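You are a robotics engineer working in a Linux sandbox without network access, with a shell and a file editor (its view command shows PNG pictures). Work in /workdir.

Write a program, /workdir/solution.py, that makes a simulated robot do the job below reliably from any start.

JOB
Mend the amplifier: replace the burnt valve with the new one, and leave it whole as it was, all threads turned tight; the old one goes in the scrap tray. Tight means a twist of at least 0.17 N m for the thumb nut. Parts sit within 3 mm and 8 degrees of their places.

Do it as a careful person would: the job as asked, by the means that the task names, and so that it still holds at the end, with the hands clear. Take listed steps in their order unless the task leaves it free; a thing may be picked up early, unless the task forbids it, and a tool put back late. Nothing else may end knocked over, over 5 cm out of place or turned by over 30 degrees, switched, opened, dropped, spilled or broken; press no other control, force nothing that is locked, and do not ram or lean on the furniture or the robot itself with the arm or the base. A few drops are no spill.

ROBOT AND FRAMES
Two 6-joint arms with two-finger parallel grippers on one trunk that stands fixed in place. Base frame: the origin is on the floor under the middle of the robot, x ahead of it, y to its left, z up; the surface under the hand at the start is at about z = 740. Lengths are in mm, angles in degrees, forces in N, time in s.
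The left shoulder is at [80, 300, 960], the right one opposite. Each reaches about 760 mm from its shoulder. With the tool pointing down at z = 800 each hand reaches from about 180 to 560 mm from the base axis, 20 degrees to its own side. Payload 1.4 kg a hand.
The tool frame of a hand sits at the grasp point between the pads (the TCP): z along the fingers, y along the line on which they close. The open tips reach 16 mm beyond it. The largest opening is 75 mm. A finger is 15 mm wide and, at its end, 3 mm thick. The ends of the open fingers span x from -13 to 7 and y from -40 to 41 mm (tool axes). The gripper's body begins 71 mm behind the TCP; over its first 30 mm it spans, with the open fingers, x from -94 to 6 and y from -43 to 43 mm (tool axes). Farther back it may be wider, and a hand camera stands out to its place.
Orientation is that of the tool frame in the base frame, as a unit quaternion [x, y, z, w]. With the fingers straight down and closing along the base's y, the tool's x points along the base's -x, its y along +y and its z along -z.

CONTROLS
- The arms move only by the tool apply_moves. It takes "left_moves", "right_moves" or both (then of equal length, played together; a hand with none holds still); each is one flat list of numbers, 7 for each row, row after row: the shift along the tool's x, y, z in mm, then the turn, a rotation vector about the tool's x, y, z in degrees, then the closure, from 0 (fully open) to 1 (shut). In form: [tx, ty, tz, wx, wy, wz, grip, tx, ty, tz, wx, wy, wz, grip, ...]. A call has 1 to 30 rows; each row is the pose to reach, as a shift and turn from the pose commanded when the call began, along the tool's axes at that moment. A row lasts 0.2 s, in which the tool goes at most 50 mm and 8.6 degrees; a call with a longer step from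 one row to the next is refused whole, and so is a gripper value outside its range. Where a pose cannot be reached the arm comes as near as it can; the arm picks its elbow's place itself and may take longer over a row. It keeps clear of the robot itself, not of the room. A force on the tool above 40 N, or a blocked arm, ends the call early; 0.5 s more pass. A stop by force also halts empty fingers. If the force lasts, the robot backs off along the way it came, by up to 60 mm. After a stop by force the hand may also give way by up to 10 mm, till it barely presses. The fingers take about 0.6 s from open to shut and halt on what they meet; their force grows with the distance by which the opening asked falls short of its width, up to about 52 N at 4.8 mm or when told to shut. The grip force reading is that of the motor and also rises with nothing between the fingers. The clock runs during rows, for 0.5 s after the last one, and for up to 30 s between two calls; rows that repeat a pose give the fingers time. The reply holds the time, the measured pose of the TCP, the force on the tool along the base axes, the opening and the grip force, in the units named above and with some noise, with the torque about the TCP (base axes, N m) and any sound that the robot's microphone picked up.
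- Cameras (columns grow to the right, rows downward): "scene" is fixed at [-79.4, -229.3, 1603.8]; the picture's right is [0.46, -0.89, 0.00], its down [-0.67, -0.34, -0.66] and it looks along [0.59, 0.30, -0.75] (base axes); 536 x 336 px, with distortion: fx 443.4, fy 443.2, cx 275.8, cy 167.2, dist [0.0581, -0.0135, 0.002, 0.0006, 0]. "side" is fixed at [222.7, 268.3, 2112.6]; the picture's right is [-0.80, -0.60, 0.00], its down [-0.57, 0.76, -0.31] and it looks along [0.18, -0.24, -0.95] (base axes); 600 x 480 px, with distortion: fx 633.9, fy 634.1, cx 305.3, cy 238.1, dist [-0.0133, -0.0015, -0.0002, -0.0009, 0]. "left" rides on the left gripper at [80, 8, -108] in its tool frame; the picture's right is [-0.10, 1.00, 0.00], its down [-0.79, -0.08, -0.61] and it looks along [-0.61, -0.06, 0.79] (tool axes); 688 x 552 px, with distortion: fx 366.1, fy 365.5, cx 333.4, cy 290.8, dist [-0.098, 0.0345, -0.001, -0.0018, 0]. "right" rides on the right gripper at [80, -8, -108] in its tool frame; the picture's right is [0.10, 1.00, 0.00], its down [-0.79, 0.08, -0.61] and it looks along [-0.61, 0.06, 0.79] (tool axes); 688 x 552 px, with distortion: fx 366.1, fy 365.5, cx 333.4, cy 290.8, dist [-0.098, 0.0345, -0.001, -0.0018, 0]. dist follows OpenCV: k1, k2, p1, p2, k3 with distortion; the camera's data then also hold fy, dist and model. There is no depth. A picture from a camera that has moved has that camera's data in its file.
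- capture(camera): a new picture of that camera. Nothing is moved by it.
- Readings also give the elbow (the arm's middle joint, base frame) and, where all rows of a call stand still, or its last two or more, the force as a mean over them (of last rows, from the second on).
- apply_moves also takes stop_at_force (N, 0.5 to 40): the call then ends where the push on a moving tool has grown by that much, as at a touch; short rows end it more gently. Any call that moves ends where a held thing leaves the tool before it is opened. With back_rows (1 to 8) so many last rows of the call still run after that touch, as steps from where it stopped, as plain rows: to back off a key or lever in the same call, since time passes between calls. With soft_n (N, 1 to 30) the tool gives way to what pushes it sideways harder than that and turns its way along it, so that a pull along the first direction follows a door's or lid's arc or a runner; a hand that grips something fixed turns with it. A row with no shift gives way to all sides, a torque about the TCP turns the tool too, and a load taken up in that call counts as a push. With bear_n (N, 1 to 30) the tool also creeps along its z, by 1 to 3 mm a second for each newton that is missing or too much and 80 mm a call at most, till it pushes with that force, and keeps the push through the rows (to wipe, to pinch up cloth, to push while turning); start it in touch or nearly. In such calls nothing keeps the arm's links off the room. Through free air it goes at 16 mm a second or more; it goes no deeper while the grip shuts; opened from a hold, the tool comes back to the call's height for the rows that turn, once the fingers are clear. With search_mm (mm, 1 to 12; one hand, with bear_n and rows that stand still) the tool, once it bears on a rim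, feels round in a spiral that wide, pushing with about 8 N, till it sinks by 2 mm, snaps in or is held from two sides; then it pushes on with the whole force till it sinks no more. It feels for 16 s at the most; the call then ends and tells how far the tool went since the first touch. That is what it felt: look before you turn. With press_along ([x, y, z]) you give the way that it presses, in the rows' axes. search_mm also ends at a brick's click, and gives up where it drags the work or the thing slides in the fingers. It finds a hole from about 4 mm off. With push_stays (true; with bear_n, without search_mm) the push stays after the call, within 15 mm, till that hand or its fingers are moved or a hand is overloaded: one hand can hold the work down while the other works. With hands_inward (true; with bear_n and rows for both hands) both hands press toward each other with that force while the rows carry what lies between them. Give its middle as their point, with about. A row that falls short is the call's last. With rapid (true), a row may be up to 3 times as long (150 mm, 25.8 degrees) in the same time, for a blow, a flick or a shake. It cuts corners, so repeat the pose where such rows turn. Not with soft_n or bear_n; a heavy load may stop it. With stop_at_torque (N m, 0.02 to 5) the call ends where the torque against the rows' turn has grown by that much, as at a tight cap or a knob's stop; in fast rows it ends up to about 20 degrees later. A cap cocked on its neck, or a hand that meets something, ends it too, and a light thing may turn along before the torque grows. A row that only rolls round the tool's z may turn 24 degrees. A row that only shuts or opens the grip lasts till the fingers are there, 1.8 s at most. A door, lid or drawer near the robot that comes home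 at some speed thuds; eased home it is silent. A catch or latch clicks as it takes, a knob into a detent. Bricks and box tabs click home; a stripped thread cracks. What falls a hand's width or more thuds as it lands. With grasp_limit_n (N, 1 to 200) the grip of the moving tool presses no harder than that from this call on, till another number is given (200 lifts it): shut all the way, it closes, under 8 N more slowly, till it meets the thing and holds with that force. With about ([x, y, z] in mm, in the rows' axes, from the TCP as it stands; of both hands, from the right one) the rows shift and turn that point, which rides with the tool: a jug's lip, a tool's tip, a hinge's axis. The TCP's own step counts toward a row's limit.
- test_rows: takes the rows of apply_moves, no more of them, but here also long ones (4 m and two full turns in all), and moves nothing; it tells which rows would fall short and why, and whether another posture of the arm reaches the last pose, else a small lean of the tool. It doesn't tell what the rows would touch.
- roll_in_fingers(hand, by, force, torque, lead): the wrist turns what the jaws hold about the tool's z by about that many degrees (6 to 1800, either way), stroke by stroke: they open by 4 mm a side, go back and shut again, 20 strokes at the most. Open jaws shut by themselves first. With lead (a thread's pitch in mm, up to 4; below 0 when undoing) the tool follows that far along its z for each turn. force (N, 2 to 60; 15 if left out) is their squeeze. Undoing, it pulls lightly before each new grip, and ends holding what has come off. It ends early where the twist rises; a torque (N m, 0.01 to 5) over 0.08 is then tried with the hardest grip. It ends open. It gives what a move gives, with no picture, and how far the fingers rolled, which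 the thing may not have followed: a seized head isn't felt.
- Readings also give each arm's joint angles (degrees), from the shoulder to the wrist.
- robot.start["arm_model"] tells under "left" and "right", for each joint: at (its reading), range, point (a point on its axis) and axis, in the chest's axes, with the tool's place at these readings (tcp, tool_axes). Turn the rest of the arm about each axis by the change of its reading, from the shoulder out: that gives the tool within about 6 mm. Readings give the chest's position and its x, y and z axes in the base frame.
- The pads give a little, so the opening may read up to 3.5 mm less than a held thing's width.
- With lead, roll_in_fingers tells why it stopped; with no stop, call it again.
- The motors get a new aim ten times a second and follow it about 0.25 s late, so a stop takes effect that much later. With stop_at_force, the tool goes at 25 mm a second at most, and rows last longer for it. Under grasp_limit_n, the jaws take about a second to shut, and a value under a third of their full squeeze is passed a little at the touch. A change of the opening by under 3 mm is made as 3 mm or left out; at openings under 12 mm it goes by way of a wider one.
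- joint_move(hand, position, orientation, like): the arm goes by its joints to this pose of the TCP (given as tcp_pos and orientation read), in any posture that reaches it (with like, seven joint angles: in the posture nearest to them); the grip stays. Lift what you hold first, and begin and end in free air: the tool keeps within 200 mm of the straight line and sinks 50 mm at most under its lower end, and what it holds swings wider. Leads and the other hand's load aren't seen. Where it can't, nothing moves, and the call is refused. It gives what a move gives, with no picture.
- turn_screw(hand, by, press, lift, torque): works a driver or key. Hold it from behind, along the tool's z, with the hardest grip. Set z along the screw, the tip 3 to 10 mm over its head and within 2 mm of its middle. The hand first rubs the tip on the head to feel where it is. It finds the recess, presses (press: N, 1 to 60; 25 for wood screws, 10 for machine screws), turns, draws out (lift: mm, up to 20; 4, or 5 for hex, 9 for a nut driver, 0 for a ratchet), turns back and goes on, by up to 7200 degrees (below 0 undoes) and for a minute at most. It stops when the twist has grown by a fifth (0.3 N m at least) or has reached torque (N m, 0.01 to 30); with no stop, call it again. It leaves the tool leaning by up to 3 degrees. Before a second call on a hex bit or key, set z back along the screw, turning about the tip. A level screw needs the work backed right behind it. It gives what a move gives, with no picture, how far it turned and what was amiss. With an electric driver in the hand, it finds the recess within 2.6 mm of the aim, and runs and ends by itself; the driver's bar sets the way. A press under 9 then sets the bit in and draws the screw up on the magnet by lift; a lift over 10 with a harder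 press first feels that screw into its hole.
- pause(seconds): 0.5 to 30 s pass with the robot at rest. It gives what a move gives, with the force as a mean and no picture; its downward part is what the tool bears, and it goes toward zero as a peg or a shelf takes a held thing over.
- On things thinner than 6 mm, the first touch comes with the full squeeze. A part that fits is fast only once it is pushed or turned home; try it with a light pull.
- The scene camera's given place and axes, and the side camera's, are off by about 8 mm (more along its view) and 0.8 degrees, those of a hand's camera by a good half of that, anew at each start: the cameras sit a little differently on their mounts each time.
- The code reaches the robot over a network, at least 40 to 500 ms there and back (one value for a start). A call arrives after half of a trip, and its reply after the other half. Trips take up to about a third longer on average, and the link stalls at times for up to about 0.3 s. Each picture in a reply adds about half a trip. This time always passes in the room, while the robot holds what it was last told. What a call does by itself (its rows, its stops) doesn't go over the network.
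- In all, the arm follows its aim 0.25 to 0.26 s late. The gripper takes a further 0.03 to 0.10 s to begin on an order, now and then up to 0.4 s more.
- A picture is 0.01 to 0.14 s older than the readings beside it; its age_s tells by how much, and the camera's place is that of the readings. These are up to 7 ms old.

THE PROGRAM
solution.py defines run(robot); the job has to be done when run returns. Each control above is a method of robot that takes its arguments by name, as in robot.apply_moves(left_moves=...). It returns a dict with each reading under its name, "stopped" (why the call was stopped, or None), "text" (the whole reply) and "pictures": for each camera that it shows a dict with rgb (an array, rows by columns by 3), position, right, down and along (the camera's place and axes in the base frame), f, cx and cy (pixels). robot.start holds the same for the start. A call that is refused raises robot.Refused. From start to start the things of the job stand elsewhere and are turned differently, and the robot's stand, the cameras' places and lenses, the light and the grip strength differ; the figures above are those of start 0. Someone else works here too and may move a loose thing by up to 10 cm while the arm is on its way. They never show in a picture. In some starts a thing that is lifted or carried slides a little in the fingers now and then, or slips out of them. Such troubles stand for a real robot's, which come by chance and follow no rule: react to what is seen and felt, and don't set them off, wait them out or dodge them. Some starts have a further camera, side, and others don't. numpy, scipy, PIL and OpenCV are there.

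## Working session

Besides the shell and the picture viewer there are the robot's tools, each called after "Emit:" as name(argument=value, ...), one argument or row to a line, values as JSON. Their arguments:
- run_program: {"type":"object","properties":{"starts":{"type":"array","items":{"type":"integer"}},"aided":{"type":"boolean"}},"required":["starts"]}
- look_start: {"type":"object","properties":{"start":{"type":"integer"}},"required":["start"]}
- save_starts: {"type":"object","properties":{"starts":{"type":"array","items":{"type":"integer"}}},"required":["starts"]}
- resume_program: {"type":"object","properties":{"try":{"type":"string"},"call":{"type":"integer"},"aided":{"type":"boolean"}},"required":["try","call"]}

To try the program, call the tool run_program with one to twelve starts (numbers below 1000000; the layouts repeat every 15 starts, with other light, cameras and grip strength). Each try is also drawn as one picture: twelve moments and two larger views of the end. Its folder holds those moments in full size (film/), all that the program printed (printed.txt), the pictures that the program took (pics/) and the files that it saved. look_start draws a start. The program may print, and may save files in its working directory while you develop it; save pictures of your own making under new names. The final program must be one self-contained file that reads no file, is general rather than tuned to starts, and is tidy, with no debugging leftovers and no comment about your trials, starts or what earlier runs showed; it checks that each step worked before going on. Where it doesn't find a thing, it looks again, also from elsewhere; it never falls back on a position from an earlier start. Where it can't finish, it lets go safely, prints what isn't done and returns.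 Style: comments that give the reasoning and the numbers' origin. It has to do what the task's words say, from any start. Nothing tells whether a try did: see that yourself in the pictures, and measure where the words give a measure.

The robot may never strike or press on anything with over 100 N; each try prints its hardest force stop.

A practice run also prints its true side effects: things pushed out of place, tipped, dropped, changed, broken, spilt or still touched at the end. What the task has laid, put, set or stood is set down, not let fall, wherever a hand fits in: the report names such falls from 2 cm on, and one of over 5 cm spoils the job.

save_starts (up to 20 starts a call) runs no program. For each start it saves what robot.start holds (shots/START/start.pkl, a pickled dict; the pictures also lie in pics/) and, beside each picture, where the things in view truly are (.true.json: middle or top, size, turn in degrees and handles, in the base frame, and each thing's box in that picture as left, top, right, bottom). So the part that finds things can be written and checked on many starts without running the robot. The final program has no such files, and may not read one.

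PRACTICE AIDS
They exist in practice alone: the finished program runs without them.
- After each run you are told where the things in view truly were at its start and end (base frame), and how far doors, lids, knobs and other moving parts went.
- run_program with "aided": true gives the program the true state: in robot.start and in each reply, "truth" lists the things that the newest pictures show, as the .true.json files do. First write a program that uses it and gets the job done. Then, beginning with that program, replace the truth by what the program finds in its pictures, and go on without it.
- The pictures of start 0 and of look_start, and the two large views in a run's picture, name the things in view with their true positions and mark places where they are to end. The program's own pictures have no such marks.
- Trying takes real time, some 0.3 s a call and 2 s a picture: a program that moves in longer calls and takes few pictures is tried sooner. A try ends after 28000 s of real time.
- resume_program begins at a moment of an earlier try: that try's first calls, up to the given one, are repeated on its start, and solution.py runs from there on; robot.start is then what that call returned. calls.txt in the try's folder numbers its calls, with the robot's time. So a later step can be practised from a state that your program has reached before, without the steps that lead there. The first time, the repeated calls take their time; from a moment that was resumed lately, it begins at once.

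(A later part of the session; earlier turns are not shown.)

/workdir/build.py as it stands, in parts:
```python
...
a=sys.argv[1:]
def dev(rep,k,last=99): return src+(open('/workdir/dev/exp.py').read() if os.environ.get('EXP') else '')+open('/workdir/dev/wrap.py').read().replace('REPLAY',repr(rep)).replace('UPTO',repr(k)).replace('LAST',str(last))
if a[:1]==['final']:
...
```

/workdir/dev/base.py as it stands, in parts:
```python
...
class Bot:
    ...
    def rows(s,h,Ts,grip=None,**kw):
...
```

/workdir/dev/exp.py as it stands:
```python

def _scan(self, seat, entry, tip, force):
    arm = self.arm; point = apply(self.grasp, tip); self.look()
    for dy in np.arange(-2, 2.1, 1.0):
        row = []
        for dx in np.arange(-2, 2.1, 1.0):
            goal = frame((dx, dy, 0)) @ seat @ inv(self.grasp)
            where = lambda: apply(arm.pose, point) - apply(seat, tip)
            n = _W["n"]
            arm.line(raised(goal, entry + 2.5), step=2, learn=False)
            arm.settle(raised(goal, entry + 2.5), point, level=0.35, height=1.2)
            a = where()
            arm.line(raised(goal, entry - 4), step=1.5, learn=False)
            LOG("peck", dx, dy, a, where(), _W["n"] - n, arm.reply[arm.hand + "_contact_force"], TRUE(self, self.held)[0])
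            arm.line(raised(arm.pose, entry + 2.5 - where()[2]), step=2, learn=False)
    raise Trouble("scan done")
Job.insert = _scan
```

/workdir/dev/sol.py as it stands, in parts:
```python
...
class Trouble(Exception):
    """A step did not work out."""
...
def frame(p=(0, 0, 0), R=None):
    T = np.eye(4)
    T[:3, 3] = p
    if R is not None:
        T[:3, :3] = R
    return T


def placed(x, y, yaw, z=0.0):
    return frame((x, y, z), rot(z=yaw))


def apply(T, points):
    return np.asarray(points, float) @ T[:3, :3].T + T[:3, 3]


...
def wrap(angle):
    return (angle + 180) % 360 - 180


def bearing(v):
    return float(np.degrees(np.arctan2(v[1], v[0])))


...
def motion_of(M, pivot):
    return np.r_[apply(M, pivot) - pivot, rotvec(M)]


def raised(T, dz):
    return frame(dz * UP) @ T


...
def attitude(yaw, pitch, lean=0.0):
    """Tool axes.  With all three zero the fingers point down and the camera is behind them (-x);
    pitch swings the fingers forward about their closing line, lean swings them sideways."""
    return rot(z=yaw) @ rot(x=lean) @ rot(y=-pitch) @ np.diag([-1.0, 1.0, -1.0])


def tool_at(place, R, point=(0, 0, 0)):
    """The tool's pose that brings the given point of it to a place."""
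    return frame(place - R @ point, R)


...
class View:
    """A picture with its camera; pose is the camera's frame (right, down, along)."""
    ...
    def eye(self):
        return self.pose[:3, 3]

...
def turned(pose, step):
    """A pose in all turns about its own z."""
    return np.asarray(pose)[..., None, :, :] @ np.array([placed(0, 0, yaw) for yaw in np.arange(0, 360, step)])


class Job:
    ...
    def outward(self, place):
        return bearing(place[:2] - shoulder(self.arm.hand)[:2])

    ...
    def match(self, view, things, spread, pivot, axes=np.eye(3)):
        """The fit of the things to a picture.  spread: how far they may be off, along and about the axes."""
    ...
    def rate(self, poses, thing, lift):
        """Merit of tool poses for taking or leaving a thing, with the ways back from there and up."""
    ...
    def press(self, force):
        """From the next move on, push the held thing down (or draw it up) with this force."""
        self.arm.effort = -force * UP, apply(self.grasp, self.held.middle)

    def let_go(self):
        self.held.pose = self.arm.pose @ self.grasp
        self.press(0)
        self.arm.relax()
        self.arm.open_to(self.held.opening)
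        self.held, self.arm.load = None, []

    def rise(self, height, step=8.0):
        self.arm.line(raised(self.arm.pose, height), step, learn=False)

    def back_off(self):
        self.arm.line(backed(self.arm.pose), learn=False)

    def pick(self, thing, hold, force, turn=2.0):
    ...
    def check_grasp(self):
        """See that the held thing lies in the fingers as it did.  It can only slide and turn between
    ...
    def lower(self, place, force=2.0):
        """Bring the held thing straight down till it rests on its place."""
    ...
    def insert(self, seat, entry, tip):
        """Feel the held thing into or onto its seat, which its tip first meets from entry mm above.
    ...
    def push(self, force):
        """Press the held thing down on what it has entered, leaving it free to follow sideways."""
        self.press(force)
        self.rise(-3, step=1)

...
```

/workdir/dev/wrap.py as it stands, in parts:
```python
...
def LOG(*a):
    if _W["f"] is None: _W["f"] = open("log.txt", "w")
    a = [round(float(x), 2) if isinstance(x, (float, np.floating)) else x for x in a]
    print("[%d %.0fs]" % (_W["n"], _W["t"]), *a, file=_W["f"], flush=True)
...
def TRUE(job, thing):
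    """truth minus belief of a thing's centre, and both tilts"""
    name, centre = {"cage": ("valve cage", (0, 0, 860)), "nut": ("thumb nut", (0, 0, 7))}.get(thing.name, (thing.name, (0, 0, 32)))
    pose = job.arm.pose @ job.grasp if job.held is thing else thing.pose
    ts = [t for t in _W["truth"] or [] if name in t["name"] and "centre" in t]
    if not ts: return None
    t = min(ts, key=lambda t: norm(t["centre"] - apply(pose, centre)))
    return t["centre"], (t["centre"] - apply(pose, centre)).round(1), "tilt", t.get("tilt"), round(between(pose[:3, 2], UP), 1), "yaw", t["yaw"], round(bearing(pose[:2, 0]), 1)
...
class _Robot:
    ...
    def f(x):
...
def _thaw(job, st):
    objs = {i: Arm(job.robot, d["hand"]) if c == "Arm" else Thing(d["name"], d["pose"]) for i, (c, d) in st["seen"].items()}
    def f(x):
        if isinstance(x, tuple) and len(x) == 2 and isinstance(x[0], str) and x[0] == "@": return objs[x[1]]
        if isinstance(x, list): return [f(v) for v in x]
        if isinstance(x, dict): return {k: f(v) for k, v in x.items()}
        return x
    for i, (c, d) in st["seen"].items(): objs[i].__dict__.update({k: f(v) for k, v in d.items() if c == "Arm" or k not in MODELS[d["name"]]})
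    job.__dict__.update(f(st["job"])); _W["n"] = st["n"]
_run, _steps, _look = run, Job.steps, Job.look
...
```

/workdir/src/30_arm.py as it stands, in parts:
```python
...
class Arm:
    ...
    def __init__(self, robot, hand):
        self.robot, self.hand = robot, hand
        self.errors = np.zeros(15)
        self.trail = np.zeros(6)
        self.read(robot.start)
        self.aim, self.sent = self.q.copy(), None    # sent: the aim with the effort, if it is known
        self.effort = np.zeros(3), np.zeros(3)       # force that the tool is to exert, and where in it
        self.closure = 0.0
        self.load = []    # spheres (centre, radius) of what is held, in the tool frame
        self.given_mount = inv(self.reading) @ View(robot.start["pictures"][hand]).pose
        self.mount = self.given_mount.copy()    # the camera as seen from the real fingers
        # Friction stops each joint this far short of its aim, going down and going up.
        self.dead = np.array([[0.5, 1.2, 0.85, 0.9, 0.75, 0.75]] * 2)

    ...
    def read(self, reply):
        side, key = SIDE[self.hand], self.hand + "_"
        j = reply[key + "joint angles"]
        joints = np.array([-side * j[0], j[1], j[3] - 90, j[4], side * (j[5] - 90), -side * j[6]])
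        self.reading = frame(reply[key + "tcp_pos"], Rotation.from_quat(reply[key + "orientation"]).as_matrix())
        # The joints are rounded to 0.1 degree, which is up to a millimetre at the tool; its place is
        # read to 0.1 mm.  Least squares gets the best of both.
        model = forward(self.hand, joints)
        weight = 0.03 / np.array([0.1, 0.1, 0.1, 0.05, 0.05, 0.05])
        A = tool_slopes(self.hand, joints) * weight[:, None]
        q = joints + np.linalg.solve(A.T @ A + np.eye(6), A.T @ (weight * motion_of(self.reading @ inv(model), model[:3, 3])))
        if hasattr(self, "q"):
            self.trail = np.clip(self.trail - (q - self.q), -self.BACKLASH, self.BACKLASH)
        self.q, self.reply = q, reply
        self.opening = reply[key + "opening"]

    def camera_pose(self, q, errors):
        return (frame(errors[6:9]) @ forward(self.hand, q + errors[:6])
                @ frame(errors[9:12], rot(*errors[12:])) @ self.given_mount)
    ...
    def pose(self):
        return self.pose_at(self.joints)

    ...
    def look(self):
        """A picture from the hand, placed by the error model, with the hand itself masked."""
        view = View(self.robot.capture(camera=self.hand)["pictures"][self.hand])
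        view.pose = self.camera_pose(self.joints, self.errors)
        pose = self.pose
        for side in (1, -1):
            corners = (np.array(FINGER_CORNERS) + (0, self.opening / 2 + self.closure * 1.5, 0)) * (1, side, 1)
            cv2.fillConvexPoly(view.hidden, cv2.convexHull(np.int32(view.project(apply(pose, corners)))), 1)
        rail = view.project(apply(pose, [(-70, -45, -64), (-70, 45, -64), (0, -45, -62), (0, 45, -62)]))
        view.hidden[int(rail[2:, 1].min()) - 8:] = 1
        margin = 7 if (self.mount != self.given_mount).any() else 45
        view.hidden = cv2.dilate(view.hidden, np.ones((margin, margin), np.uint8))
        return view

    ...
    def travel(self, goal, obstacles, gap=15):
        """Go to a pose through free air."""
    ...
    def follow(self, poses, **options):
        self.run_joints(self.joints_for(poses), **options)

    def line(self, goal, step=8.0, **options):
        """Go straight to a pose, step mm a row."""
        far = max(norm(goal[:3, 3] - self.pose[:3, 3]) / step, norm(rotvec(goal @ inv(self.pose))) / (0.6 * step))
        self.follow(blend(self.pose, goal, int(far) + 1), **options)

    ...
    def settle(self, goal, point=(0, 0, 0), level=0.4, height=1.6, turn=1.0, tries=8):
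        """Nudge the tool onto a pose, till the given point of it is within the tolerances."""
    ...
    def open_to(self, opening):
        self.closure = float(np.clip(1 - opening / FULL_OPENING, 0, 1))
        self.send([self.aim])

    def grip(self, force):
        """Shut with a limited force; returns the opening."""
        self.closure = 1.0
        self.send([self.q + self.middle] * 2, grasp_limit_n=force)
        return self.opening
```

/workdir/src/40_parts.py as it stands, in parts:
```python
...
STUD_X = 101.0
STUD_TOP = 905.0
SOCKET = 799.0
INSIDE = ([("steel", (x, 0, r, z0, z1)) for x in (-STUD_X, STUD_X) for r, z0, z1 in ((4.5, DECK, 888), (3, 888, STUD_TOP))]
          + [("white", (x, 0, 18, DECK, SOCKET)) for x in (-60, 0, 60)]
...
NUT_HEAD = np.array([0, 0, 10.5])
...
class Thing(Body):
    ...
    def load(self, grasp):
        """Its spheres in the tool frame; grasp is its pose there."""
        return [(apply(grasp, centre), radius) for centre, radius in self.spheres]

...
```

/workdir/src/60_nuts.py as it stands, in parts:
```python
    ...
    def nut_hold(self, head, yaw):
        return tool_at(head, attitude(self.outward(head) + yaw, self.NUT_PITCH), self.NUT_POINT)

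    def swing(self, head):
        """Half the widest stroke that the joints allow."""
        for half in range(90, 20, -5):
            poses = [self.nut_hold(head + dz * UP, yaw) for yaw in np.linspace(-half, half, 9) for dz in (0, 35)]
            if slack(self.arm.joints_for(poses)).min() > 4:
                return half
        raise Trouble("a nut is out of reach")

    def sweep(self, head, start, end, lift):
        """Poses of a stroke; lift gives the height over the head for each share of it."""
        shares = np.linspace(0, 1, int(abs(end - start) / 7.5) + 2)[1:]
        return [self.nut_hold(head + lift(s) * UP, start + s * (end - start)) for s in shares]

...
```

```bash
cd /workdir; cat src/55_valves.py src/60_nuts.py src/80_steps.py src/90_run.py; cat dev/lg.sh; cat dev/zz.py dev/pic.py
```

```text
    def survey(self):
        self.stand, self.tray, self.new = Thing("stand"), Thing("tray"), Thing("new valve")
        self.find(self.stand, self.tray, self.new)

    # -- the valves
    # The new valve lies on the table.  No grip that reaches it there fits between the other valves, so
    # it is taken aslant, stood in the block, and taken again from above.

    @staticmethod
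    def valve_holds(pitches, heights, depths=(8,)):
        """Rows of grips across a valve's glass, in all turns about it, and the figures of each row.
        At pitch 0 the fingers point along the valve to its foot; its axis passes the tool at z = depth."""
        figures = np.array([(p, h, d) for p in pitches for h in heights for d in depths], float)
        holds = [tool_at(h * UP, attitude(0, p), (-2, 0, d)) for p, h, d in figures]
        return turned(np.eye(4), 6) @ np.array(holds)[:, None], figures.T

    def upending_hold(self):
        holds, (pitch, _, _) = self.valve_holds((-60, -52, -45, 53, 59, 65), (42, 54))
        # With a pitch below 0 the camera looks along the valve and sees little of its foot.
        return self.best_hold(self.new, holds, 0.25 * (pitch < 0), turned(raised(self.stand.pose, STAND_TOP), 6), (30, 25))

    def lay_out_valve(self):
        """Lay the new valve in the open, turned so that it can be upended."""
        valve, out = self.new, self.outward(self.amp[:, 3])
        places = np.array([lying(*apply(self.amp, (x, y, 0))[:2], out + yaw)
                           for x in range(-300, 130, 20) for y in range(-260, -80, 20) for yaw in range(0, 360, 20)])
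        places = places[self.free_places(valve, places) > 25]
        upending = self.valve_holds([59], [54])[0][0]
        upending = upending[(places[:1] @ upending)[:, 2, 2].argmin()] if len(places) else upending[0]
        merit = self.rate(places @ upending, valve, 30)
        good = self.rng.permutation(np.flatnonzero(merit > max(merit.max(initial=0) - 0.2, 0.4)))[:60]
        # It may be laid down rolled a little, as the grip needs.
        places = places[good, None] @ np.array([placed(0, 0, roll) for roll in (0, -15, 15, -30, 30)])
        costs = np.array([0, 0.05, 0.05, 0.15, 0.15])
        holds, (_, height, depth) = self.valve_holds([*range(-140, -59, 10), *range(55, 126, 10)], (9, 30, 42, 54), (8, 11, 14))
        upper = (valve.pose @ holds)[0, :, 2, 1]
        holds = holds[:, np.abs(upper) < 0.65].reshape(-1, 1, 4, 4)
        hold_costs = np.repeat((depth - 8) / 25 + np.abs(height - 30) / 200, len(holds) // len(depth))
        merit, hold = self.best_hold(valve, holds, hold_costs, places, (30, 30), costs) if len(good) else (-9, None)
        if merit < -0.9:
            raise Trouble("no grip on the new valve")
        self.pick(valve, hold, 25)
        self.rise(30)
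        self.check_grasp()
        self.set_down(self.best_place(valve, self.grasp, places, 30, costs)[1])

    def pick_lying_valve(self):
        for _ in range(3):
            self.locate(self.new)
            merit, hold = self.upending_hold()
            if merit > 0.3:
                self.pick(self.new, hold, 30)
                self.rise(30)
                self.check_grasp()
                return
            self.lay_out_valve()
        raise Trouble("the new valve can't be upended")

    def stand_valve(self):
        if not self.held:
            self.pick_lying_valve()
        self.into_stand(self.best_place(self.new, self.grasp, turned(raised(self.stand.pose, STAND_TOP), 4), 25)[1])

    def into_stand(self, seat):
        self.travel(raised(seat, SPIGOT + 20) @ inv(self.grasp))
        self.arm.line(raised(seat, SPIGOT + 7) @ inv(self.grasp), step=3)
        self.refit(self.check_grasp(), self.stand, 2, 1)
        seat = raised(placed(*self.stand.pose[:2, 3], bearing(seat[:2, 0])), STAND_TOP + self.stand.pose[2, 3])
        self.insert(seat, PINS, (0, 0, -PINS))
        self.lower(seat)
        self.let_go()
        self.new.pose = seat
        self.back_off()

    def tray_places(self):
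        """Poses of a valve in the tray, as flat as may be, and what its fall from each of them costs."""
        places, falls = [], []
        for tilt in (55, 65, 75, 85):
            for yaw in (-36, -18, 0, 18, 36, 144, 162, 180, 198, 216):
                for spare in (1, 7):
                    # The lower edge of the base is lowest; the middle comes to rest 16 mm above the floor.
                    height = 32 * np.cos(np.radians(tilt)) + 15.5 * np.sin(np.radians(tilt)) + spare
                    R = rot(z=90 + yaw) @ rot(y=tilt)
                    middle = (TRAY_FLOOR + height) * UP - heading(90 + yaw) * (4 + 32 * (1 - np.sin(np.radians(tilt))))
                    places.append(self.tray.pose @ tool_at(middle, R, VALVE_MIDDLE))
                    falls.append(height - 15.5 + abs(wrap(2 * yaw)) / 20)
        return turned(places, 12), np.array(falls)[:, None] / 30

    def pulling_hold(self):
        holds, (pitch, _, _) = self.valve_holds(range(-35, 56, 10), (46, 56))
        places, costs = self.tray_places()
        return self.best_hold(self.old, holds, np.abs(pitch - 12) / 500, places, (30, 30), costs)

    def pull_valve(self):
        valve, arm = self.old, self.arm
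        merit, hold = self.pulling_hold()
        if merit < -0.9:
            raise Trouble("no grip on the burnt valve")
        self.pick(valve, hold, 35, turn=0.1)
        seat = valve.pose
        for force in range(4, 33, 3):
            self.press(-force)
            self.rise(4, step=2)
            LOG("  pull", force, motion_of(arm.pose @ self.grasp @ inv(seat), seat[:3, 3]), arm.reply[arm.hand + "_contact_force"], arm.opening, TRUE(self, valve))
            if self.height_over(seat) > 7:
                break
        else:
            raise Trouble("the burnt valve doesn't come out")
        self.press(-valve.weight)
        arm.line(raised(seat, 35) @ inv(self.grasp), step=4, learn=False)
        self.check_grasp()

    def scrap_valve(self):
        if not self.held:
            self.locate(self.tray)
            self.pull_valve()
        places, costs = self.tray_places()
        place = self.best_place(self.old, self.grasp, places, 30, costs)[1]
        LOG("  tray place", between(place[:3, 2], UP), apply(inv(self.tray.pose), apply(place, VALVE_MIDDLE)))
        self.set_down(place)
        LOG("  scrapped", TRUE(self, self.old))

    def note_line(self, view):
        """Turn the new valve's model so that its line is where the picture shows it."""
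        angle = white_line(view, self.new)
        if angle is not None:
            self.new.pose = self.new.pose @ placed(0, 0, angle)
            LOG("  line noted", TRUE(self, self.new))
        return angle is not None

    def find_line(self):
        """Look at the standing valve from the near side and from both flanks."""
        valve, out = self.new, self.outward(self.new.pose[:, 3])
        for side in (180, 95, -95):
            view = self.view_of(apply(valve.pose, (0, 0, 15)), heading(out + side) + 0.6 * UP, valve, (140, 200))
            valve.pose = self.match(view, [valve, self.stand], [2, 2, 1, 0.2, 0.2, 0.5], valve.pose[:3, 3]).motion @ valve.pose
            if self.note_line(view):
                return True
        valve.pose = frame(valve.pose[:3, 3], rot(z=out + 90))    # so it is on the far side
        return False

    def turn_valve(self):
        """Turn the standing valve's line toward the robot, as far as the arm can in one go."""
        valve, arm = self.new, self.arm
        holds, (pitch, _, _) = self.valve_holds(range(0, 61, 10), (54,))
        holds, costs = holds.reshape(-1, 1, 4, 4), np.repeat(pitch / 300, holds.shape[1])
        seat, wanted = valve.pose, wrap(self.outward(valve.pose[:, 3]) - 90 - bearing(valve.pose[:2, 0]))
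        for angle in np.sign(wanted) * np.arange(min(abs(wanted), 120), 0, -20):
            way = np.array([seat @ placed(0, 0, a) for a in np.linspace(0, angle, 12)])
            merit = self.rate(way[[0, 4, 8, 11], None, None] @ holds, valve, 5).min(0)[:, 0] - costs
            if merit.max() > 0.1:
                LOG("  turn", wanted, angle, merit.max())
                self.pick(valve, holds[merit.argmax(), 0], 20, turn=0)
                seat = valve.pose
                arm.follow([seat @ placed(0, 0, a, 1) @ inv(self.grasp) for a in np.linspace(0, angle, 24)], learn=False)
                self.lower(seat)
                self.let_go()
                valve.pose = seat @ placed(0, 0, angle)
                return self.back_off()
        raise Trouble("the new valve can't be turned")

    def pick_standing_valve(self):
        holds, (pitch, _, _) = self.valve_holds(range(-10, 51, 10), (48, 56))
        # It is best if the camera sees the line, and if the fingers point along the valve.
        line = np.abs(wrap(np.arange(0, 360, 6) - 90))
        costs = (np.abs(pitch - 15)[:, None] / 200 + np.clip(line - 40, 0, 30) / 100).ravel()
        for _ in range(4):
            if self.find_line():
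                merit, hold = self.best_hold(self.new, holds.reshape(-1, 1, 4, 4), costs, raised(self.amp, SOCKET)[None], (25, 30))
                if merit > 0.1:
                    self.pick(self.new, hold, 40, turn=0)
                    return self.rise(25, step=4)
            self.turn_valve()
        raise Trouble("no grip on the new valve that brings its line to the dot")

    def near_chassis(self, view, pivot):
        """The amplifier's pose as it appears from the arm's present posture."""
        return self.match(view, [self.chassis], [1.5, 1.5, 1.2, 0.2, 0.2, 0.3], apply(self.amp, pivot)).motion @ self.amp

    def fit_valve(self):
        valve, arm = self.new, self.arm
        if not self.held:
            self.pick_standing_valve()
            self.check_grasp()
        seat = raised(self.amp, SOCKET)
        self.travel(raised(seat, SPIGOT + 20) @ inv(self.grasp))
        arm.line(raised(seat, SPIGOT + 9) @ inv(self.grasp), step=3)
        view = self.check_grasp()
        if self.note_line(view):
            self.take(valve)
        seat = self.near_chassis(view, SOCKET * UP) @ frame(SOCKET * UP)
        self.insert(seat, PINS, (0, 0, -PINS))
        for force in range(5, 33, 4):
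            self.push(force)
            LOG("  push", force, motion_of(arm.pose @ self.grasp @ inv(seat), seat[:3, 3]), arm.reply[arm.hand + "_contact_force"], arm.opening, TRUE(self, valve))
            if "click" in arm.reply["text"]:
                break
        else:
            raise Trouble("the new valve doesn't click")
        self.let_go()
        valve.pose = seat
        self.back_off()
        self.look()

    # -- the nuts
    # The far nut is out of reach with the fingers straight down, so they are pitched forward and the
    # hand swings about the stud in strokes.

    NUT_POINT = np.array([-0.5, 0, 10])    # between the tips, which then stay 2.5 mm above the cage
    NUT_PITCH = 20
    NUT_FORCE = 25

    def nut_hold(self, head, yaw):
        return tool_at(head, attitude(self.outward(head) + yaw, self.NUT_PITCH), self.NUT_POINT)

    def swing(self, head):
        """Half the widest stroke that the joints allow."""
        for half in range(90, 20, -5):
            poses = [self.nut_hold(head + dz * UP, yaw) for yaw in np.linspace(-half, half, 9) for dz in (0, 35)]
            if slack(self.arm.joints_for(poses)).min() > 4:
                return half
        raise Trouble("a nut is out of reach")

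    def sweep(self, head, start, end, lift):
        """Poses of a stroke; lift gives the height over the head for each share of it."""
        shares = np.linspace(0, 1, int(abs(end - start) / 7.5) + 2)[1:]
        return [self.nut_hold(head + lift(s) * UP, start + s * (end - start)) for s in shares]

    def unscrew(self, nut):
        arm = self.arm
        head = apply(nut.pose, NUT_HEAD)
        half = self.swing(head)
        arm.open_to(nut.opening)
        self.travel(self.nut_hold(head + 35 * UP, -half))
        head = apply(self.match(self.look(), [self.cage, nut], [1.2, 1.2, 1.2, 0.2, 0.2, 0.2], head).motion, head)
        arm.approach(self.nut_hold(head, -half), self.NUT_POINT, level=1.5, turn=3)
        # The thread has a pitch of 1 mm and lets go after a little over six turns.
        for _ in range(9 * 180 // half):
            if abs(arm.grip(self.NUT_FORCE) - 23) > 2.5:
                raise Trouble("the fingers missed a nut")
            # Each stroke ends with a pull of 9 mm: on its thread the nut lets the hand follow by 3.
            low = apply(arm.pose, self.NUT_POINT)[2]
            head[2], nominal = low, head[2]
            pull = [self.nut_hold(head + dz * UP, half) for dz in (3, 6, 9)]
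            arm.follow(self.sweep(head, -half, half, lambda s: 0) + pull, learn=False)
            head[2] = nominal + half / 180
            LOG("stroke", apply(arm.pose, self.NUT_POINT) - head, arm.opening)
            if apply(arm.pose, self.NUT_POINT)[2] > low + 5:
                nut.pose = frame(apply(arm.pose, self.NUT_POINT) - NUT_HEAD)
                self.take(nut)
                self.rise(20)
                return
            arm.open_to(nut.opening)
            arm.follow(self.sweep(head, half, -half, lambda s: min(4, 20 * (1 - s))))
            arm.settle(self.nut_hold(head, -half), self.NUT_POINT, level=2, height=3, turn=3, tries=3)
        raise Trouble("a nut doesn't come off")


    def remove_nut(self, nut):
        if not self.held:
            self.unscrew(nut)
            self.check_grasp()
        rests = [frame(p) for p in apply(self.amp, NUT_RESTS)
                 if all(norm(p - other.pose[:3, 3]) > 40 for other in self.nuts if other is not nut)]
        self.set_down(self.best_place(nut, self.grasp, turned(rests, 10), 30)[1])
        self.refit(self.look(), nut, 2, 0)
        LOG("  parked", TRUE(self, nut))

    # -- the cage
    # Its lower edge has to rise 109 mm to clear the studs.

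    CAGE_LIFT = 125

    def cage_holds(self):
        tilts = np.array([(end, pitch, lean) for end in (0, 180) for pitch in range(-10, 51, 10) for lean in range(-30, 31, 10)])
        holds = [tool_at(HANDLE, attitude(*tilt), (-2, 0, 6)) for tilt in tilts]
        return np.array(holds)[:, None], norm(tilts[:, 1:] * (1, 1.5), axis=1) / 150

    def cage_places(self):
        """Free places in front of the amplifier; the narrower, the more they cost."""
        places = np.array([self.amp @ placed(x, y, yaw, TABLE - DECK) for x in range(-150, 200, 25)
                           for y in range(-270, -100, 20) for yaw in range(-60, 61, 15)])
        gaps = self.free_places(self.cage, places)
        LOG("  cage places", np.sort(gaps)[::-1][[0, 20, 100]])
        good = np.argsort(-gaps)[:150]
        good = good[gaps[good] > 20]
        return places[good], np.maximum(60 - gaps[good], 0) / 60

    def carry_cage(self, place):
        """Straight up from where it is, and level across to above a place."""
        arm, top = self.arm, self.amp[2, 3] + self.CAGE_LIFT
        start = arm.pose @ self.grasp
        arm.line(raised(start, top - start[2, 3]) @ inv(self.grasp), step=7, learn=False)
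        arm.line(raised(place, top - place[2, 3]) @ inv(self.grasp), step=15, learn=False)

    def remove_cage(self):
        cage = self.cage
        self.note_bare(self.view_of(apply(self.amp, (0, -190, TABLE)), reach=(260, 360)))
        places, costs = self.cage_places()
        if not len(places):
            raise Trouble("no room for the cage")
        lifts = self.CAGE_LIFT, self.CAGE_LIFT + DECK - TABLE
        merit, hold = self.best_hold(cage, *self.cage_holds(), places, lifts, costs)
        if merit < -0.9:
            raise Trouble("no grip on the cage")
        place = self.best_place(cage, inv(hold), places, lifts[1], costs)[1]
        LOG("  cage place", apply(inv(self.amp), place[:3, 3]), wrap(bearing(place[:2, 0]) - bearing(self.amp[:2, 0])))
        self.pick(cage, hold, 50, turn=0.6)
        self.carry_cage(place)
        self.arm.line(raised(place, 30) @ inv(self.grasp), step=15, learn=False)
        self.set_down(place)
        self.refit(self.look(), cage, 2, 1)
        LOG("  parked", TRUE(self, cage))

    def replace_cage(self):
        cage, arm = self.cage, self.arm
        lifts = self.CAGE_LIFT + DECK - TABLE, self.CAGE_LIFT
        if not self.held:
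            merit, hold = self.best_hold(cage, *self.cage_holds(), self.amp[None], lifts)
            if merit < -0.9:
                raise Trouble("no grip on the cage")
            self.pick(cage, hold, 50, turn=1)
            self.carry_cage(self.amp)
        seat = self.near_chassis(self.check_grasp(), (0, 0, 850))
        entry = STUD_TOP - CAGE_TOP + 2
        arm.line(raised(seat, entry + 12) @ inv(self.grasp), step=6, learn=False)
        view = self.check_grasp()
        seat = self.near_chassis(view, (0, 0, 850))
        self.insert(seat, entry, CAGE_TOP * UP)
        self.lower(seat, 4)
        self.let_go()
        cage.pose = self.amp
        self.back_off()
        LOG("  cage on", TRUE(self, cage))
        self.look()

    def steps(self):
        return [("find", self.find_work), ("calibrate", self.calibrate), ("survey", self.survey), ("stand", self.stand_valve),
                ("nut 0", lambda: self.remove_nut(self.nuts[0])), ("nut 1", lambda: self.remove_nut(self.nuts[1])),
                ("cage", self.remove_cage), ("scrap", self.scrap_valve), ("fit", self.fit_valve), ("cage on", self.replace_cage), ("end", lambda: None)]


def run(robot):
    job = Job(robot)
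    for name, step in job.steps():
        step()
#!/bin/bash
# lg.sh RUNPREFIX [from-step] : filtered logs
for d in /workdir/runs/$1*; do echo "=== $(basename $d)"; awk -v k="${2:-0}" '/STEP/{if($4>=k)p=1} p' $d/log.txt | grep -v -e ' cal ' -e '    x ' -e settle -e stroke -e tips $3 | sed 's/np.float64//g; s/array//g; s/  */ /g' | cut -c1-${W:-190}; done
"""zz.py DIR[:from[-to]] ... -> v/a.png of the zoomed debug pictures"""
import sys,glob,cv2,numpy as np
ims=[]
for a in sys.argv[1:]:
    d,*r=a.split(':');d='/workdir/'+(d if d=='off' else 'runs/'+d)
    for f in sorted(glob.glob(d+'/dbg/z*.jpg')):
        n=int(f.split('/z')[-1][:4]);ok=not r
        for part in (r[0].split(',') if r else []):
            lo,*hi=part.split('-');ok|=int(lo)<=n<=int((hi or [lo])[0] or 9999)
        if ok: ims.append(cv2.imread(f))
c=4 if len(ims)<=12 else 5
if c==5: ims=[cv2.resize(i,(380,380),interpolation=cv2.INTER_AREA) for i in ims[:20]]
c=min(c,len(ims))
while len(ims)%c: ims.append(0*ims[0])
cv2.imwrite('/workdir/v/a.png',np.vstack([np.hstack(ims[i:i+c]) for i in range(0,len(ims),c)]))
"""pic.py RUN call[:x0,y0,x1,y1] ... -> v/a.png (raw pictures from log.pkl, crops scaled to 620 wide)"""
import sys,pickle,cv2,numpy as np
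def getpic(run,n,_c={}):
    if run not in _c:_c[run]=pickle.load(open(f'/workdir/runs/{run}/log.pkl','rb'))
    return list(_c[run]['log'][n-1]['r']['pictures'].values())[0]
if __name__=='__main__':
    ims=[];run=None
    for a in sys.argv[1:]:
        if '_start' in a: run=a;continue
        n,*c=a.split(':');im=getpic(run,int(n))['rgb'][...,::-1]
        if c: x0,y0,x1,y1=map(int,c[0].split(','));im=im[y0:y1,x0:x1]
        im=cv2.resize(im,None,fx=620/im.shape[1],fy=620/im.shape[1],interpolation=cv2.INTER_CUBIC)
        im=cv2.LUT(im,(255*(np.arange(256)/255)**.7).astype(np.uint8));cv2.putText(im,a,(3,14),0,.5,(0,255,255));ims.append(im)
    h=max(i.shape[0] for i in ims);ims=[np.pad(i,((0,h-i.shape[0]),(0,0),(0,0))) for i in ims];c=min(3,len(ims))
    while len(ims)%c: ims.append(0*ims[0])
    cv2.imwrite('/workdir/v/a.png',np.vstack([np.hstack(ims[i:i+c]) for i in range(0,len(ims),c)]))
```

View /workdir/start0/pics/000_scene.png

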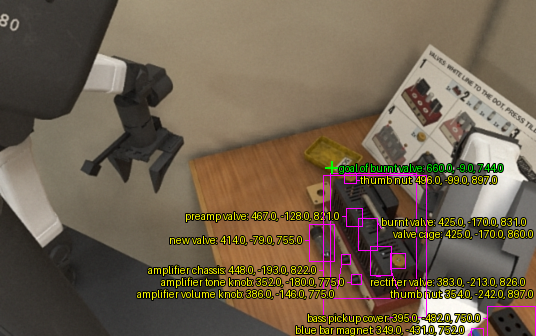

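```bash
cd /workdir; ls runs; W=260 dev/lg.sh 024 8 | tail -40
```

```text
002_start0
003_start0
004_start0
004_start2
004_start3
005_start0
006_start0
006_start3
007_start0
008_start0
009_start0
010_start2
010_start3
011_start3
012_start0
012_start3
013_start0
013_start3
014_start0
015_start3
016_start0
016_start3
017_start0
017_start3
018_start0
019_start3
020_start0
021_start3
022_start0
023_start3
024_start3
=== 024_start3
[301 0s] STEP 8 fit call 301 real 0.05
[304 751s] match new valve (0.29, 100, ([-1.06, -1.69, 0.28, 0.04, -0.03, 0.19]), 3.1)
[304 751s] line 290 0.02 0.87
[307 762s] match new valve (0.28, 72, ([-0.49, 0.44, 0.01, -0.02, 0.02, 0.07]), 1.0)
[307 762s] line 190 0.34 0.4
[309 764s] match new valve (0.28, 48, ([-1.21, 0.74, 0.74, 0.01, 0.06, -0.05]), 2.5)
[309 764s] line 60 0.03 0.55
[309 764s] turn 179.93 120.0 0.85
[313 773s] match new valve (0.25, 60, ([ 0.74, -0.01, 0.01, -0.02, 0.04, 0. ]), 1.3)
[319 783s] grip new valve 27.8
[321 791s] lower [ 0.57 0.43 -0.51 0.24 -0.03 119.93] [-1.8, -0.3, 6.7] ([449.0, 311.0, 792.0], ([6.6, 6.8, 0. ]), 'tilt', 0, 0.1, 'yaw', -92.0, -149.4)
[327 800s] match new valve (0.3, 103, ([-0.71, 0.67, 0.06, 0.15, 0.05, -0.18]), 1.5)
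[327 800s] line 56 1.07 0.93
[327 800s] line noted ([449.0, 310.0, 792.0], ([ 7.9, 5.6, -0.6]), 'tilt', 0, 0.2, 'yaw', -92.0, -92.6)
[327 800s] hold new valve 0.95 (([ 0.7 , -3.29, 63.53]), ([-0.04, 0.17, -0.98]))
[331 807s] match new valve (0.27, 59, ([ 1.6 , -0.24, 0.14, 0.01, -0.03, 0. ]), 1.5)
[334 813s] grip new valve 27.6
[336 816s] match new valve (0.46, 69, ([ 0.52, 0.06, 2.6 , -0.25, 2.01, 0. ]), 0.8)
[336 816s] truth ([447.0, 310.0, 813.0], ([ 6.1, 6.1, -1.8]), 'tilt', 0, 0.3, 'yaw', -92.0, -92.6)
[340 826s] match new valve (0.34, 52, ([ 0.43, 0.09, 2.08, -0.27, 1.66, -0.01]), 0.7)
[340 826s] truth ([472.0, 130.0, 853.0], ([ 8.9, 8.3, -1.6]), 'tilt', 0, 0.3, 'yaw', -90.0, -90.8)
[340 826s] line 359 1.51 0.98
[340 826s] line noted ([472.0, 130.0, 853.0], ([ 8.9, 8.3, -1.6]), 'tilt', 0, 0.3, 'yaw', -90.0, -90.8)
[340 826s] match chassis (0.32, 293, ([ 0.37, -0.31, 0.35, -0.05, -0.08, 0.06]), 0.8)
[346 838s] peck [0. 0.] [-0.32 0.28 14.54] [-0.31 0.07 10.92] [-1.12 0.41 2.73] ([471.0, 130.0, 832.0], ([ 9. , 7.6, -2.1]), 'tilt', 0, 0.2, 'yaw', -90.0, -90.6)
[347 840s] push 5 [-1.27 0.4 1.66 0.22 0.19 0.21] [-0.2, 0.6, 9.6] 27.6 ([471.0, 130.0, 832.0], ([ 9.2, 7.6, -1. ]), 'tilt', 0, 0.2, 'yaw', -90.0, -90.6)
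[348 842s] push 9 [-1.48 0.37 0.79 0.24 0.24 0.19] [0.7, -0.2, 13.3] 27.6 ([471.0, 130.0, 832.0], ([ 9.3, 7.7, -0.1]), 'tilt', 0, 0.3, 'yaw', -90.0, -90.6)
[349 844s] push 13 [-1.92 0.37 -0.14 0.25 0.28 0.17] [0.6, 0.3, 17.7] 27.6 ([471.0, 130.0, 832.0], ([9.8, 7.7, 0.8]), 'tilt', 0, 0.3, 'yaw', -90.0, -90.6)
[350 846s] push 17 [-2.86 0.49 -2.28 0.27 0.33 0.14] [0.7, 1.0, 22.6] 27.6 ([471.0, 130.0, 832.0], ([10.7, 7.6, 2.9]), 'tilt', 0, 0.3, 'yaw', -90.0, -90.6)
[351 848s] TEXT apply_moves ['heard: snap']
[351 848s] push 21 [-4.25 0.94 -4.21 0.32 0.52 0.13] [-0.4, 1.3, 25.5] 27.6 ([471.0, 130.0, 831.0], ([11.9, 7.1, 3.9]), 'tilt', 0, 0.5, 'yaw', -90.0, -90.6)
[352 850s] push 25 [-5.75 1.41 -8.33 0.41 0.83 0.13] [0.3, 0.7, 27.7] 27.6 ([471.0, 130.0, 831.0], ([13.3, 6.7, 8. ]), 'tilt', 0, 0.8, 'yaw', -90.0, -90.7)
[353 852s] TEXT apply_moves ['stops so far: 1', 'stopped in row 6 (left hand): the arm was blocked; the commanded pose is now the measured one']
[353 852s] TROUBLE the arm stopped: stopped in row 6 (left hand): the arm was blocked; the commanded pose is now the measured one ['fit_valve', 'push', 'rise', 'line', 'follow', 'run_joints', 'send']
[353 852s] real time 41.63
```

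```bash
cd /workdir; python - <<'E'
import pickle
L=pickle.load(open('runs/024_start3/log.pkl','rb'))['log']
r=L[350]['r'];print({k:v for k,v in r.items() if k not in('truth',)})
for t in L[350]['r']['truth']: print(t)
import re,collections
for i,e in enumerate(L):
    if 'heard' in e['r'].get('text',''): print(i+1,e['name'],re.findall('heard.*',e['r']['text']))
print(L[339]['r'].keys(), L[339]['r']['text'])
E
```

```text
{'stopped': None, 'text': "time: 847.6\nleft_tcp_pos: [464.9, 123.3, 859.8]\nleft_orientation: [-0.111, 0.988, 0.022, 0.107]\nleft_contact_force: [-0.4, 1.3, 25.5]\nleft_mean force: [-0.64, 1.83, 24.57]\nleft_wrist_torque: [-0.11, 0.13, -0.02]\nleft_opening: 27.6\nleft_grasp_force: 38.8\nleft_joint angles: [23.4, 40.5, 0.0, 76.1, 54.0, 98.4, 35.6]\nleft_elbow: [235.9, 223.9, 1161.0]\nright_tcp_pos: [397.9, -303.8, 983.1]\nright_orientation: [-0.003, 1.0, -0.005, -0.009]\nright_contact_force: [0.5, 0.4, -1.2]\nright_mean force: [0.13, 0.25, 0.07]\nright_wrist_torque: [0.02, -0.01, 0.0]\nright_opening: 75.0\nright_grasp_force: 0.0\nright_joint angles: [-0.3, 25.8, 0.0, 72.3, 82.8, 90.6, -0.6]\nright_elbow: [195.0, -301.1, 1197.9]\nleft joints allow a turn about the tool's z of: [160.0, -80.0]\nchest position: [-0.1, 0.1, 960.0]\nchest axes: [[1.0, 0.0, 0.0004], [0.0, 1.0, 0.0001], [-0.0004, -0.0001, 1.0]]\nheard: snap", 'time': 847.6, 'left_tcp_pos': [464.9, 123.3, 859.8], 'left_orientation': [-0.111, 0.988, 0.022, 0.107], 'left_contact_force': [-0.4, 1.3, 25.5], 'left_mean force': [-0.64, 1.83, 24.57], 'left_wrist_torque': [-0.11, 0.13, -0.02], 'left_opening': 27.6, 'left_grasp_force': 38.8, 'left_joint angles': [23.4, 40.5, 0.0, 76.1, 54.0, 98.4, 35.6], 'left_elbow': [235.9, 223.9, 1161.0], 'right_tcp_pos': [397.9, -303.8, 983.1], 'right_orientation':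 [-0.003, 1.0, -0.005, -0.009], 'right_contact_force': [0.5, 0.4, -1.2], 'right_mean force': [0.13, 0.25, 0.07], 'right_wrist_torque': [0.02, -0.01, 0.0], 'right_opening': 75.0, 'right_grasp_force': 0.0, 'right_joint angles': [-0.3, 25.8, 0.0, 72.3, 82.8, 90.6, -0.6], 'right_elbow': [195.0, -301.1, 1197.9], "left joints allow a turn about the tool's z of": [160.0, -80.0], 'chest position': [-0.1, 0.1, 960.0], 'chest axes': [[1.0, 0.0, 0.0004], [0.0, 1.0, 0.0001], [-0.0004, -0.0001, 1.0]], 'heard': 'snap', 'pictures': {}}
{'name': 'valve cage', 'centre': [238.0, 210.0, 804.0], 'size': [226.0, 62.0, 128.0], 'yaw': -90.0, 'tilt': 0, 'foot_top_z': [740.0, 868.0], 'handles': [[238.0, 210.0, 862.0]]}
{'name': 'preamp valve', 'centre': [471.0, 190.0, 821.0], 'size': [32.0, 32.0, 72.0], 'yaw': -90.0, 'tilt': 0, 'foot_top_z': [785.0, 857.0]}
{'name': 'new valve', 'centre': [471.0, 130.0, 831.0], 'size': [32.0, 32.0, 92.0], 'yaw': -90.0, 'tilt': 0, 'foot_top_z': [785.0, 877.0]}
{'name': 'rectifier valve', 'centre': [471.0, 70.0, 826.0], 'size': [32.0, 32.0, 82.0], 'yaw': -90.0, 'tilt': 0, 'foot_top_z': [785.0, 867.0]}
{'name': 'thumb nut', 'centre': [543.0, 179.0, 865.0], 'size': [24.0, 23.0, 14.0], 'yaw': -80.0, 'tilt': 0, 'foot_top_z': [858.0, 872.0]}
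{'name': 'thumb nut', 'centre': [544.0, 225.0, 865.0], 'size': [24.0, 23.0, 14.0], 'yaw': -151.0, 'tilt': 0, 'foot_top_z': [858.0, 872.0]}
{'name': 'burnt valve', 'centre': [601.0, 341.0, 759.0], 'size': [32.0, 32.0, 92.0], 'yaw': -96.0, 'tilt': 93, 'foot_top_z': [736.0, 782.0]}
{'name': 'amp scrap', 'top': [587.0, 348.0, 744.0], 'size': [79.0, 124.0], 'yaw': -104.0}
{'name': 'amplifier chassis', 'centre': [503.0, 130.0, 822.0], 'size': [260.0, 140.0, 165.0], 'yaw': -90.0, 'tilt': 0, 'foot_top_z': [740.0, 905.0]}
{'name': 'amplifier volume knob', 'centre': [426.0, 120.0, 775.0], 'moves': 'turns', 'axis': [1.0, 0.0, 0.0], 'pivot': [432.0, 120.0, 775.0], 'now': -135.0, 'shut_open': [-135.0, 135.0]}
{'name': 'amplifier tone knob', 'centre': [426.0, 72.0, 775.0], 'moves': 'turns', 'axis': [1.0, 0.0, 0.0], 'pivot': [432.0, 72.0, 775.0], 'now': -135.0, 'shut_open': [-135.0, 135.0]}
{'name': 'cream bobbin', 'centre': [477.0, -246.0, 746.0], 'size': [86.0, 21.0, 12.0], 'yaw': -90.0, 'tilt': 0, 'foot_top_z': [740.0, 752.0]}
{'name': 'black bobbin', 'centre': [477.0, -364.0, 746.0], 'size': [86.0, 21.0, 12.0], 'yaw': -90.0, 'tilt': 0, 'foot_top_z': [740.0, 752.0]}
{'name': 'brass base plate', 'centre': [490.0, -108.0, 760.0], 'size': [114.0, 50.0, 16.0], 'yaw': -90.0, 'tilt': 0, 'foot_top_z': [752.0, 768.0]}
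{'name': 'scrap tray', 'centre': [587.0, 348.0, 753.0], 'size': [85.0, 130.0, 26.0], 'yaw': -104.0, 'tilt': 0, 'foot_top_z': [740.0, 766.0]}
{'name': 'red bar magnet', 'centre': [559.0, -108.0, 752.0], 'size': [72.0, 12.0, 6.0], 'yaw': -90.0, 'tilt': 0, 'foot_top_z': [749.0, 755.0]}
290 apply_moves ['heard: pop']
351 apply_moves ['heard: snap']
dict_keys(['stopped', 'text', 'taken', 'truth', 'pictures']) taken
```

```bash
cd /workdir; cat > dev/q1.py <<'E'
import pickle,sys,json,glob
sys.path.insert(0,'/workdir/dev')
from sol import *
L=pickle.load(open('runs/024_start3/log.pkl','rb'))['log']
for i in range(345,353):
    e=L[i];rows=np.reshape(e['kw']['left_moves'],(-1,7));print(i+1,len(rows),rows[0,:6],rows[-1,:6],e['r']['left_tcp_pos'],e['r']['left_contact_force'],e['r']['time'])
for s in range(15):
    t=json.load(open(glob.glob(f'shots/{s}/pics/*scene*.true.json')[0]))
    t=t if isinstance(t,list) else t.get('things',t)
    v=[x for x in t if x['name']=='burnt valve'][0]['centre']
    print(s,v,round(min(np.hypot(v[0]-60,v[1]-y) for y in(300,-300))))
E
python dev/q1.py
```

```text
346 5 [ 4.06  1.6   2.57 -0.48  0.74  0.17] [ 6.34  2.01  9.22 -0.79  1.18  0.25] [467.7, 123.2, 866.5] [-1.1, 0.4, 4.2] 837.7
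347 6 [ 4.11  1.87  5.81 -0.43  0.69  0.11] [ 6.81  2.39 13.52 -0.83  1.25  0.21] [467.5, 123.0, 865.4] [-0.2, 0.6, 9.6] 839.7
348 6 [ 5.88  2.91  3.9  -0.77  1.25  0.22] [ 8.2   3.17 11.5  -1.11  1.72  0.29] [467.4, 122.9, 864.6] [0.7, -0.2, 13.3] 841.6
349 6 [ 6.04  3.36  3.75 -0.87  1.29  0.23] [ 7.91  3.32 11.29 -1.14  1.67  0.27] [466.9, 122.8, 863.9] [0.6, 0.3, 17.7] 843.6
350 6 [ 6.68  3.68  3.77 -0.9   1.38  0.26] [ 8.1   3.34 11.21 -1.1   1.66  0.27] [466.1, 122.8, 862.7] [0.7, 1.0, 22.6] 845.6
351 6 [ 7.56  4.28  4.05 -0.96  1.41  0.29] [ 8.61  3.55 12.15 -1.12  1.62  0.27] [464.9, 123.3, 859.8] [-0.4, 1.3, 25.5] 847.6
352 6 [ 7.68  4.54  4.58 -1.03  1.55  0.3 ] [ 8.25  3.63 11.77 -1.1   1.64  0.26] [463.7, 123.8, 855.4] [0.3, 0.7, 27.7] 849.5
353 6 [ 7.77  4.33  6.7  -1.08  1.6   0.27] [ 7.95  3.17 13.73 -1.07  1.59  0.2 ] [467.8, 123.4, 865.1] [-0.2, 0.2, 5.6] 852.0
0 [425.0, -170.0, 831.0] 387
1 [425.0, -170.0, 831.0] 387
2 [460.0, -206.0, 831.0] 411
3 [471.0, 130.0, 831.0] 445
4 [471.0, 230.0, 831.0] 417
5 [471.0, 130.0, 831.0] 445
6 [425.0, -170.0, 831.0] 387
7 [425.0, -170.0, 831.0] 387
8 [425.0, -170.0, 831.0] 387
9 [425.0, -241.0, 831.0] 370
10 [425.0, -170.0, 831.0] 387
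11 [425.0, -170.0, 831.0] 387
12 [421.0, 180.0, 831.0] 380
13 [425.0, -170.0, 831.0] 387
14 [425.0, -170.0, 831.0] 387
```

```bash
cd /workdir; python - <<'E'
import re
def sub(f,a,b):
    s=open(f).read();assert s.count(a)==1,(f,a,s.count(a));open(f,'w').write(s.replace(a,b))
sub('src/30_arm.py','''        self.trail = np.zeros(6)
        self.read''','''        self.trail = np.zeros(6)
        self.heard = ""    # the sounds since this was last emptied
        self.read''')
sub('src/30_arm.py','''        self.opening = reply[key + "opening"]
''','''        self.opening = reply[key + "opening"]
        self.twist = reply[key + "wrist_torque"][2]    # about the vertical, N m
        self.heard += str(reply.get("heard") or "")
''')
sub('src/30_arm.py','''        view = View(self.robot.capture(camera=self.hand)["pictures"][self.hand])
''','''        reply = self.robot.capture(camera=self.hand)
        self.heard += str(reply.get("heard") or "")
        view = View(reply["pictures"][self.hand])
''')
s=open('src/55_valves.py').read()
i=s.index('        for force in range(5, 33, 4):')
s=s[:i]+'''        arm.heard = ""
        arm.grip(55)
        for force in (8, 15, 20, 24, 27):
            self.push(force)
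            LOG("  push", force, motion_of(arm.pose @ self.grasp @ inv(seat), seat[:3, 3]), arm.reply[arm.hand + "_contact_force"], arm.opening, TRUE(self, valve))
            if "snap" in arm.heard or "click" in arm.heard:
                break
        else:
            raise Trouble("the new valve doesn't click")
        self.let_go()
        valve.pose = seat
        self.back_off()
        self.look()
'''
open('src/55_valves.py','w').write(s)
sub('src/60_nuts.py','''        LOG("  parked", TRUE(self, nut))
''','''        LOG("  parked", TRUE(self, nut))

    def start_nut(self, nut, side):
        """Take a nut from where it waits and slip it over a stud."""
        arm = self.arm
        if not self.held:
            holds = turned(np.eye(4), 10) @ tool_at(NUT_HEAD, attitude(0, self.NUT_PITCH), self.NUT_POINT)
            self.pick(nut, holds[self.rate(nut.pose @ holds, nut, 30).argmax()], self.NUT_FORCE, turn=0)
            self.rise(25)
        seat = self.amp @ frame((side * STUD_X, 0, STUD_TOP - STUD_LEAD))
        seat = seat @ placed(0, 0, self.outward(seat[:, 3]) + 180 - bearing((seat @ inv(self.grasp))[:2, 0]))
        self.travel(raised(seat, STUD_LEAD + 25) @ inv(self.grasp))
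        arm.line(raised(seat, STUD_LEAD + 14) @ inv(self.grasp), step=3)
        view = self.check_grasp()
        seat = self.match(view, [self.cage, self.chassis], [1.2, 1.2, 1.2, 0.2, 0.2, 0.2], seat[:3, 3]).motion @ seat
        self.insert(seat, STUD_LEAD, (0, 0, 0))
        self.lower(seat)

    def screw_down(self, nut):
        arm = self.arm
        head = apply(arm.pose @ self.grasp, NUT_HEAD)
        half = self.swing(head)
        start = wrap(bearing(-arm.pose[:2, 0]) - self.outward(head))
        for stroke in range(26):
            self.press(2.5)
            arm.follow(self.sweep(head, start, -half, lambda s: 0), learn=False)
            LOG("  down", stroke, half, apply(arm.pose, self.NUT_POINT) - head, arm.opening, arm.reply[arm.hand + "_wrist_torque"], (arm.sent - arm.q), TRUE(self, nut))
            head[2] -= (start + half) / 360
            self.press(0)
            arm.open_to(nut.opening)
            arm.follow(self.sweep(head, -half, half, lambda s: min(4, 20 * (1 - s))))
            arm.settle(self.nut_hold(head, half), self.NUT_POINT, level=2, height=3, turn=3, tries=3)
            if stroke > 10: self.look()
            arm.grip(12)
            start = half

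    def replace_nut(self, nut, side):
        self.start_nut(nut, side)
        self.screw_down(nut)
''')
sub('src/40_parts.py','''STUD_TOP = 905.0
''','''STUD_TOP = 905.0
STUD_LEAD = 8.5    # a nut slides this far down a stud before it meets the thread
''')
sub('src/80_steps.py','''("end", lambda: None)''','''
                ("nut 0 on", lambda: self.replace_nut(self.nuts[0], 1)), ("nut 1 on", lambda: self.replace_nut(self.nuts[1], -1)), ("end", lambda: None)''')
sub('dev/wrap.py','''    job.__dict__.update(f(st["job"])); _W''','''    for o in objs.values():
        if isinstance(o, Arm): o.robot = job.robot
    job.__dict__.update(f(st["job"])); _W''')
E
python build.py 024_start3 c339 10; grep -n "^def _thaw" -A12 dev/wrap.py | head -5; ls runs/024_start3
```

```text
resume 024_start3 call 339
74:def _thaw(job, st):
75-    objs = {i: Arm(job.robot, d["hand"]) if c == "Arm" else Thing(d["name"], d["pose"]) for i, (c, d) in st["seen"].items()}
76-    def f(x):
77-        if isinstance(x, tuple) and len(x) == 2 and isinstance(x[0], str) and x[0] == "@": return objs[x[1]]
78-        if isinstance(x, list): return [f(v) for v in x]
calls.txt
dbg
film
film.png
log.pkl
log.txt
pics
printed.txt
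solution.py
state_8.pkl
state_c303.pkl
state_c306.pkl
state_c308.pkl
state_c312.pkl
state_c326.pkl
state_c330.pkl
state_c335.pkl
state_c339.pkl
```

```bash
cd /workdir; python build.py 024_start3,020_start0 c339,c65 11
```

```text
resume 024_start3 call 339
resume 020_start0 call 65
```

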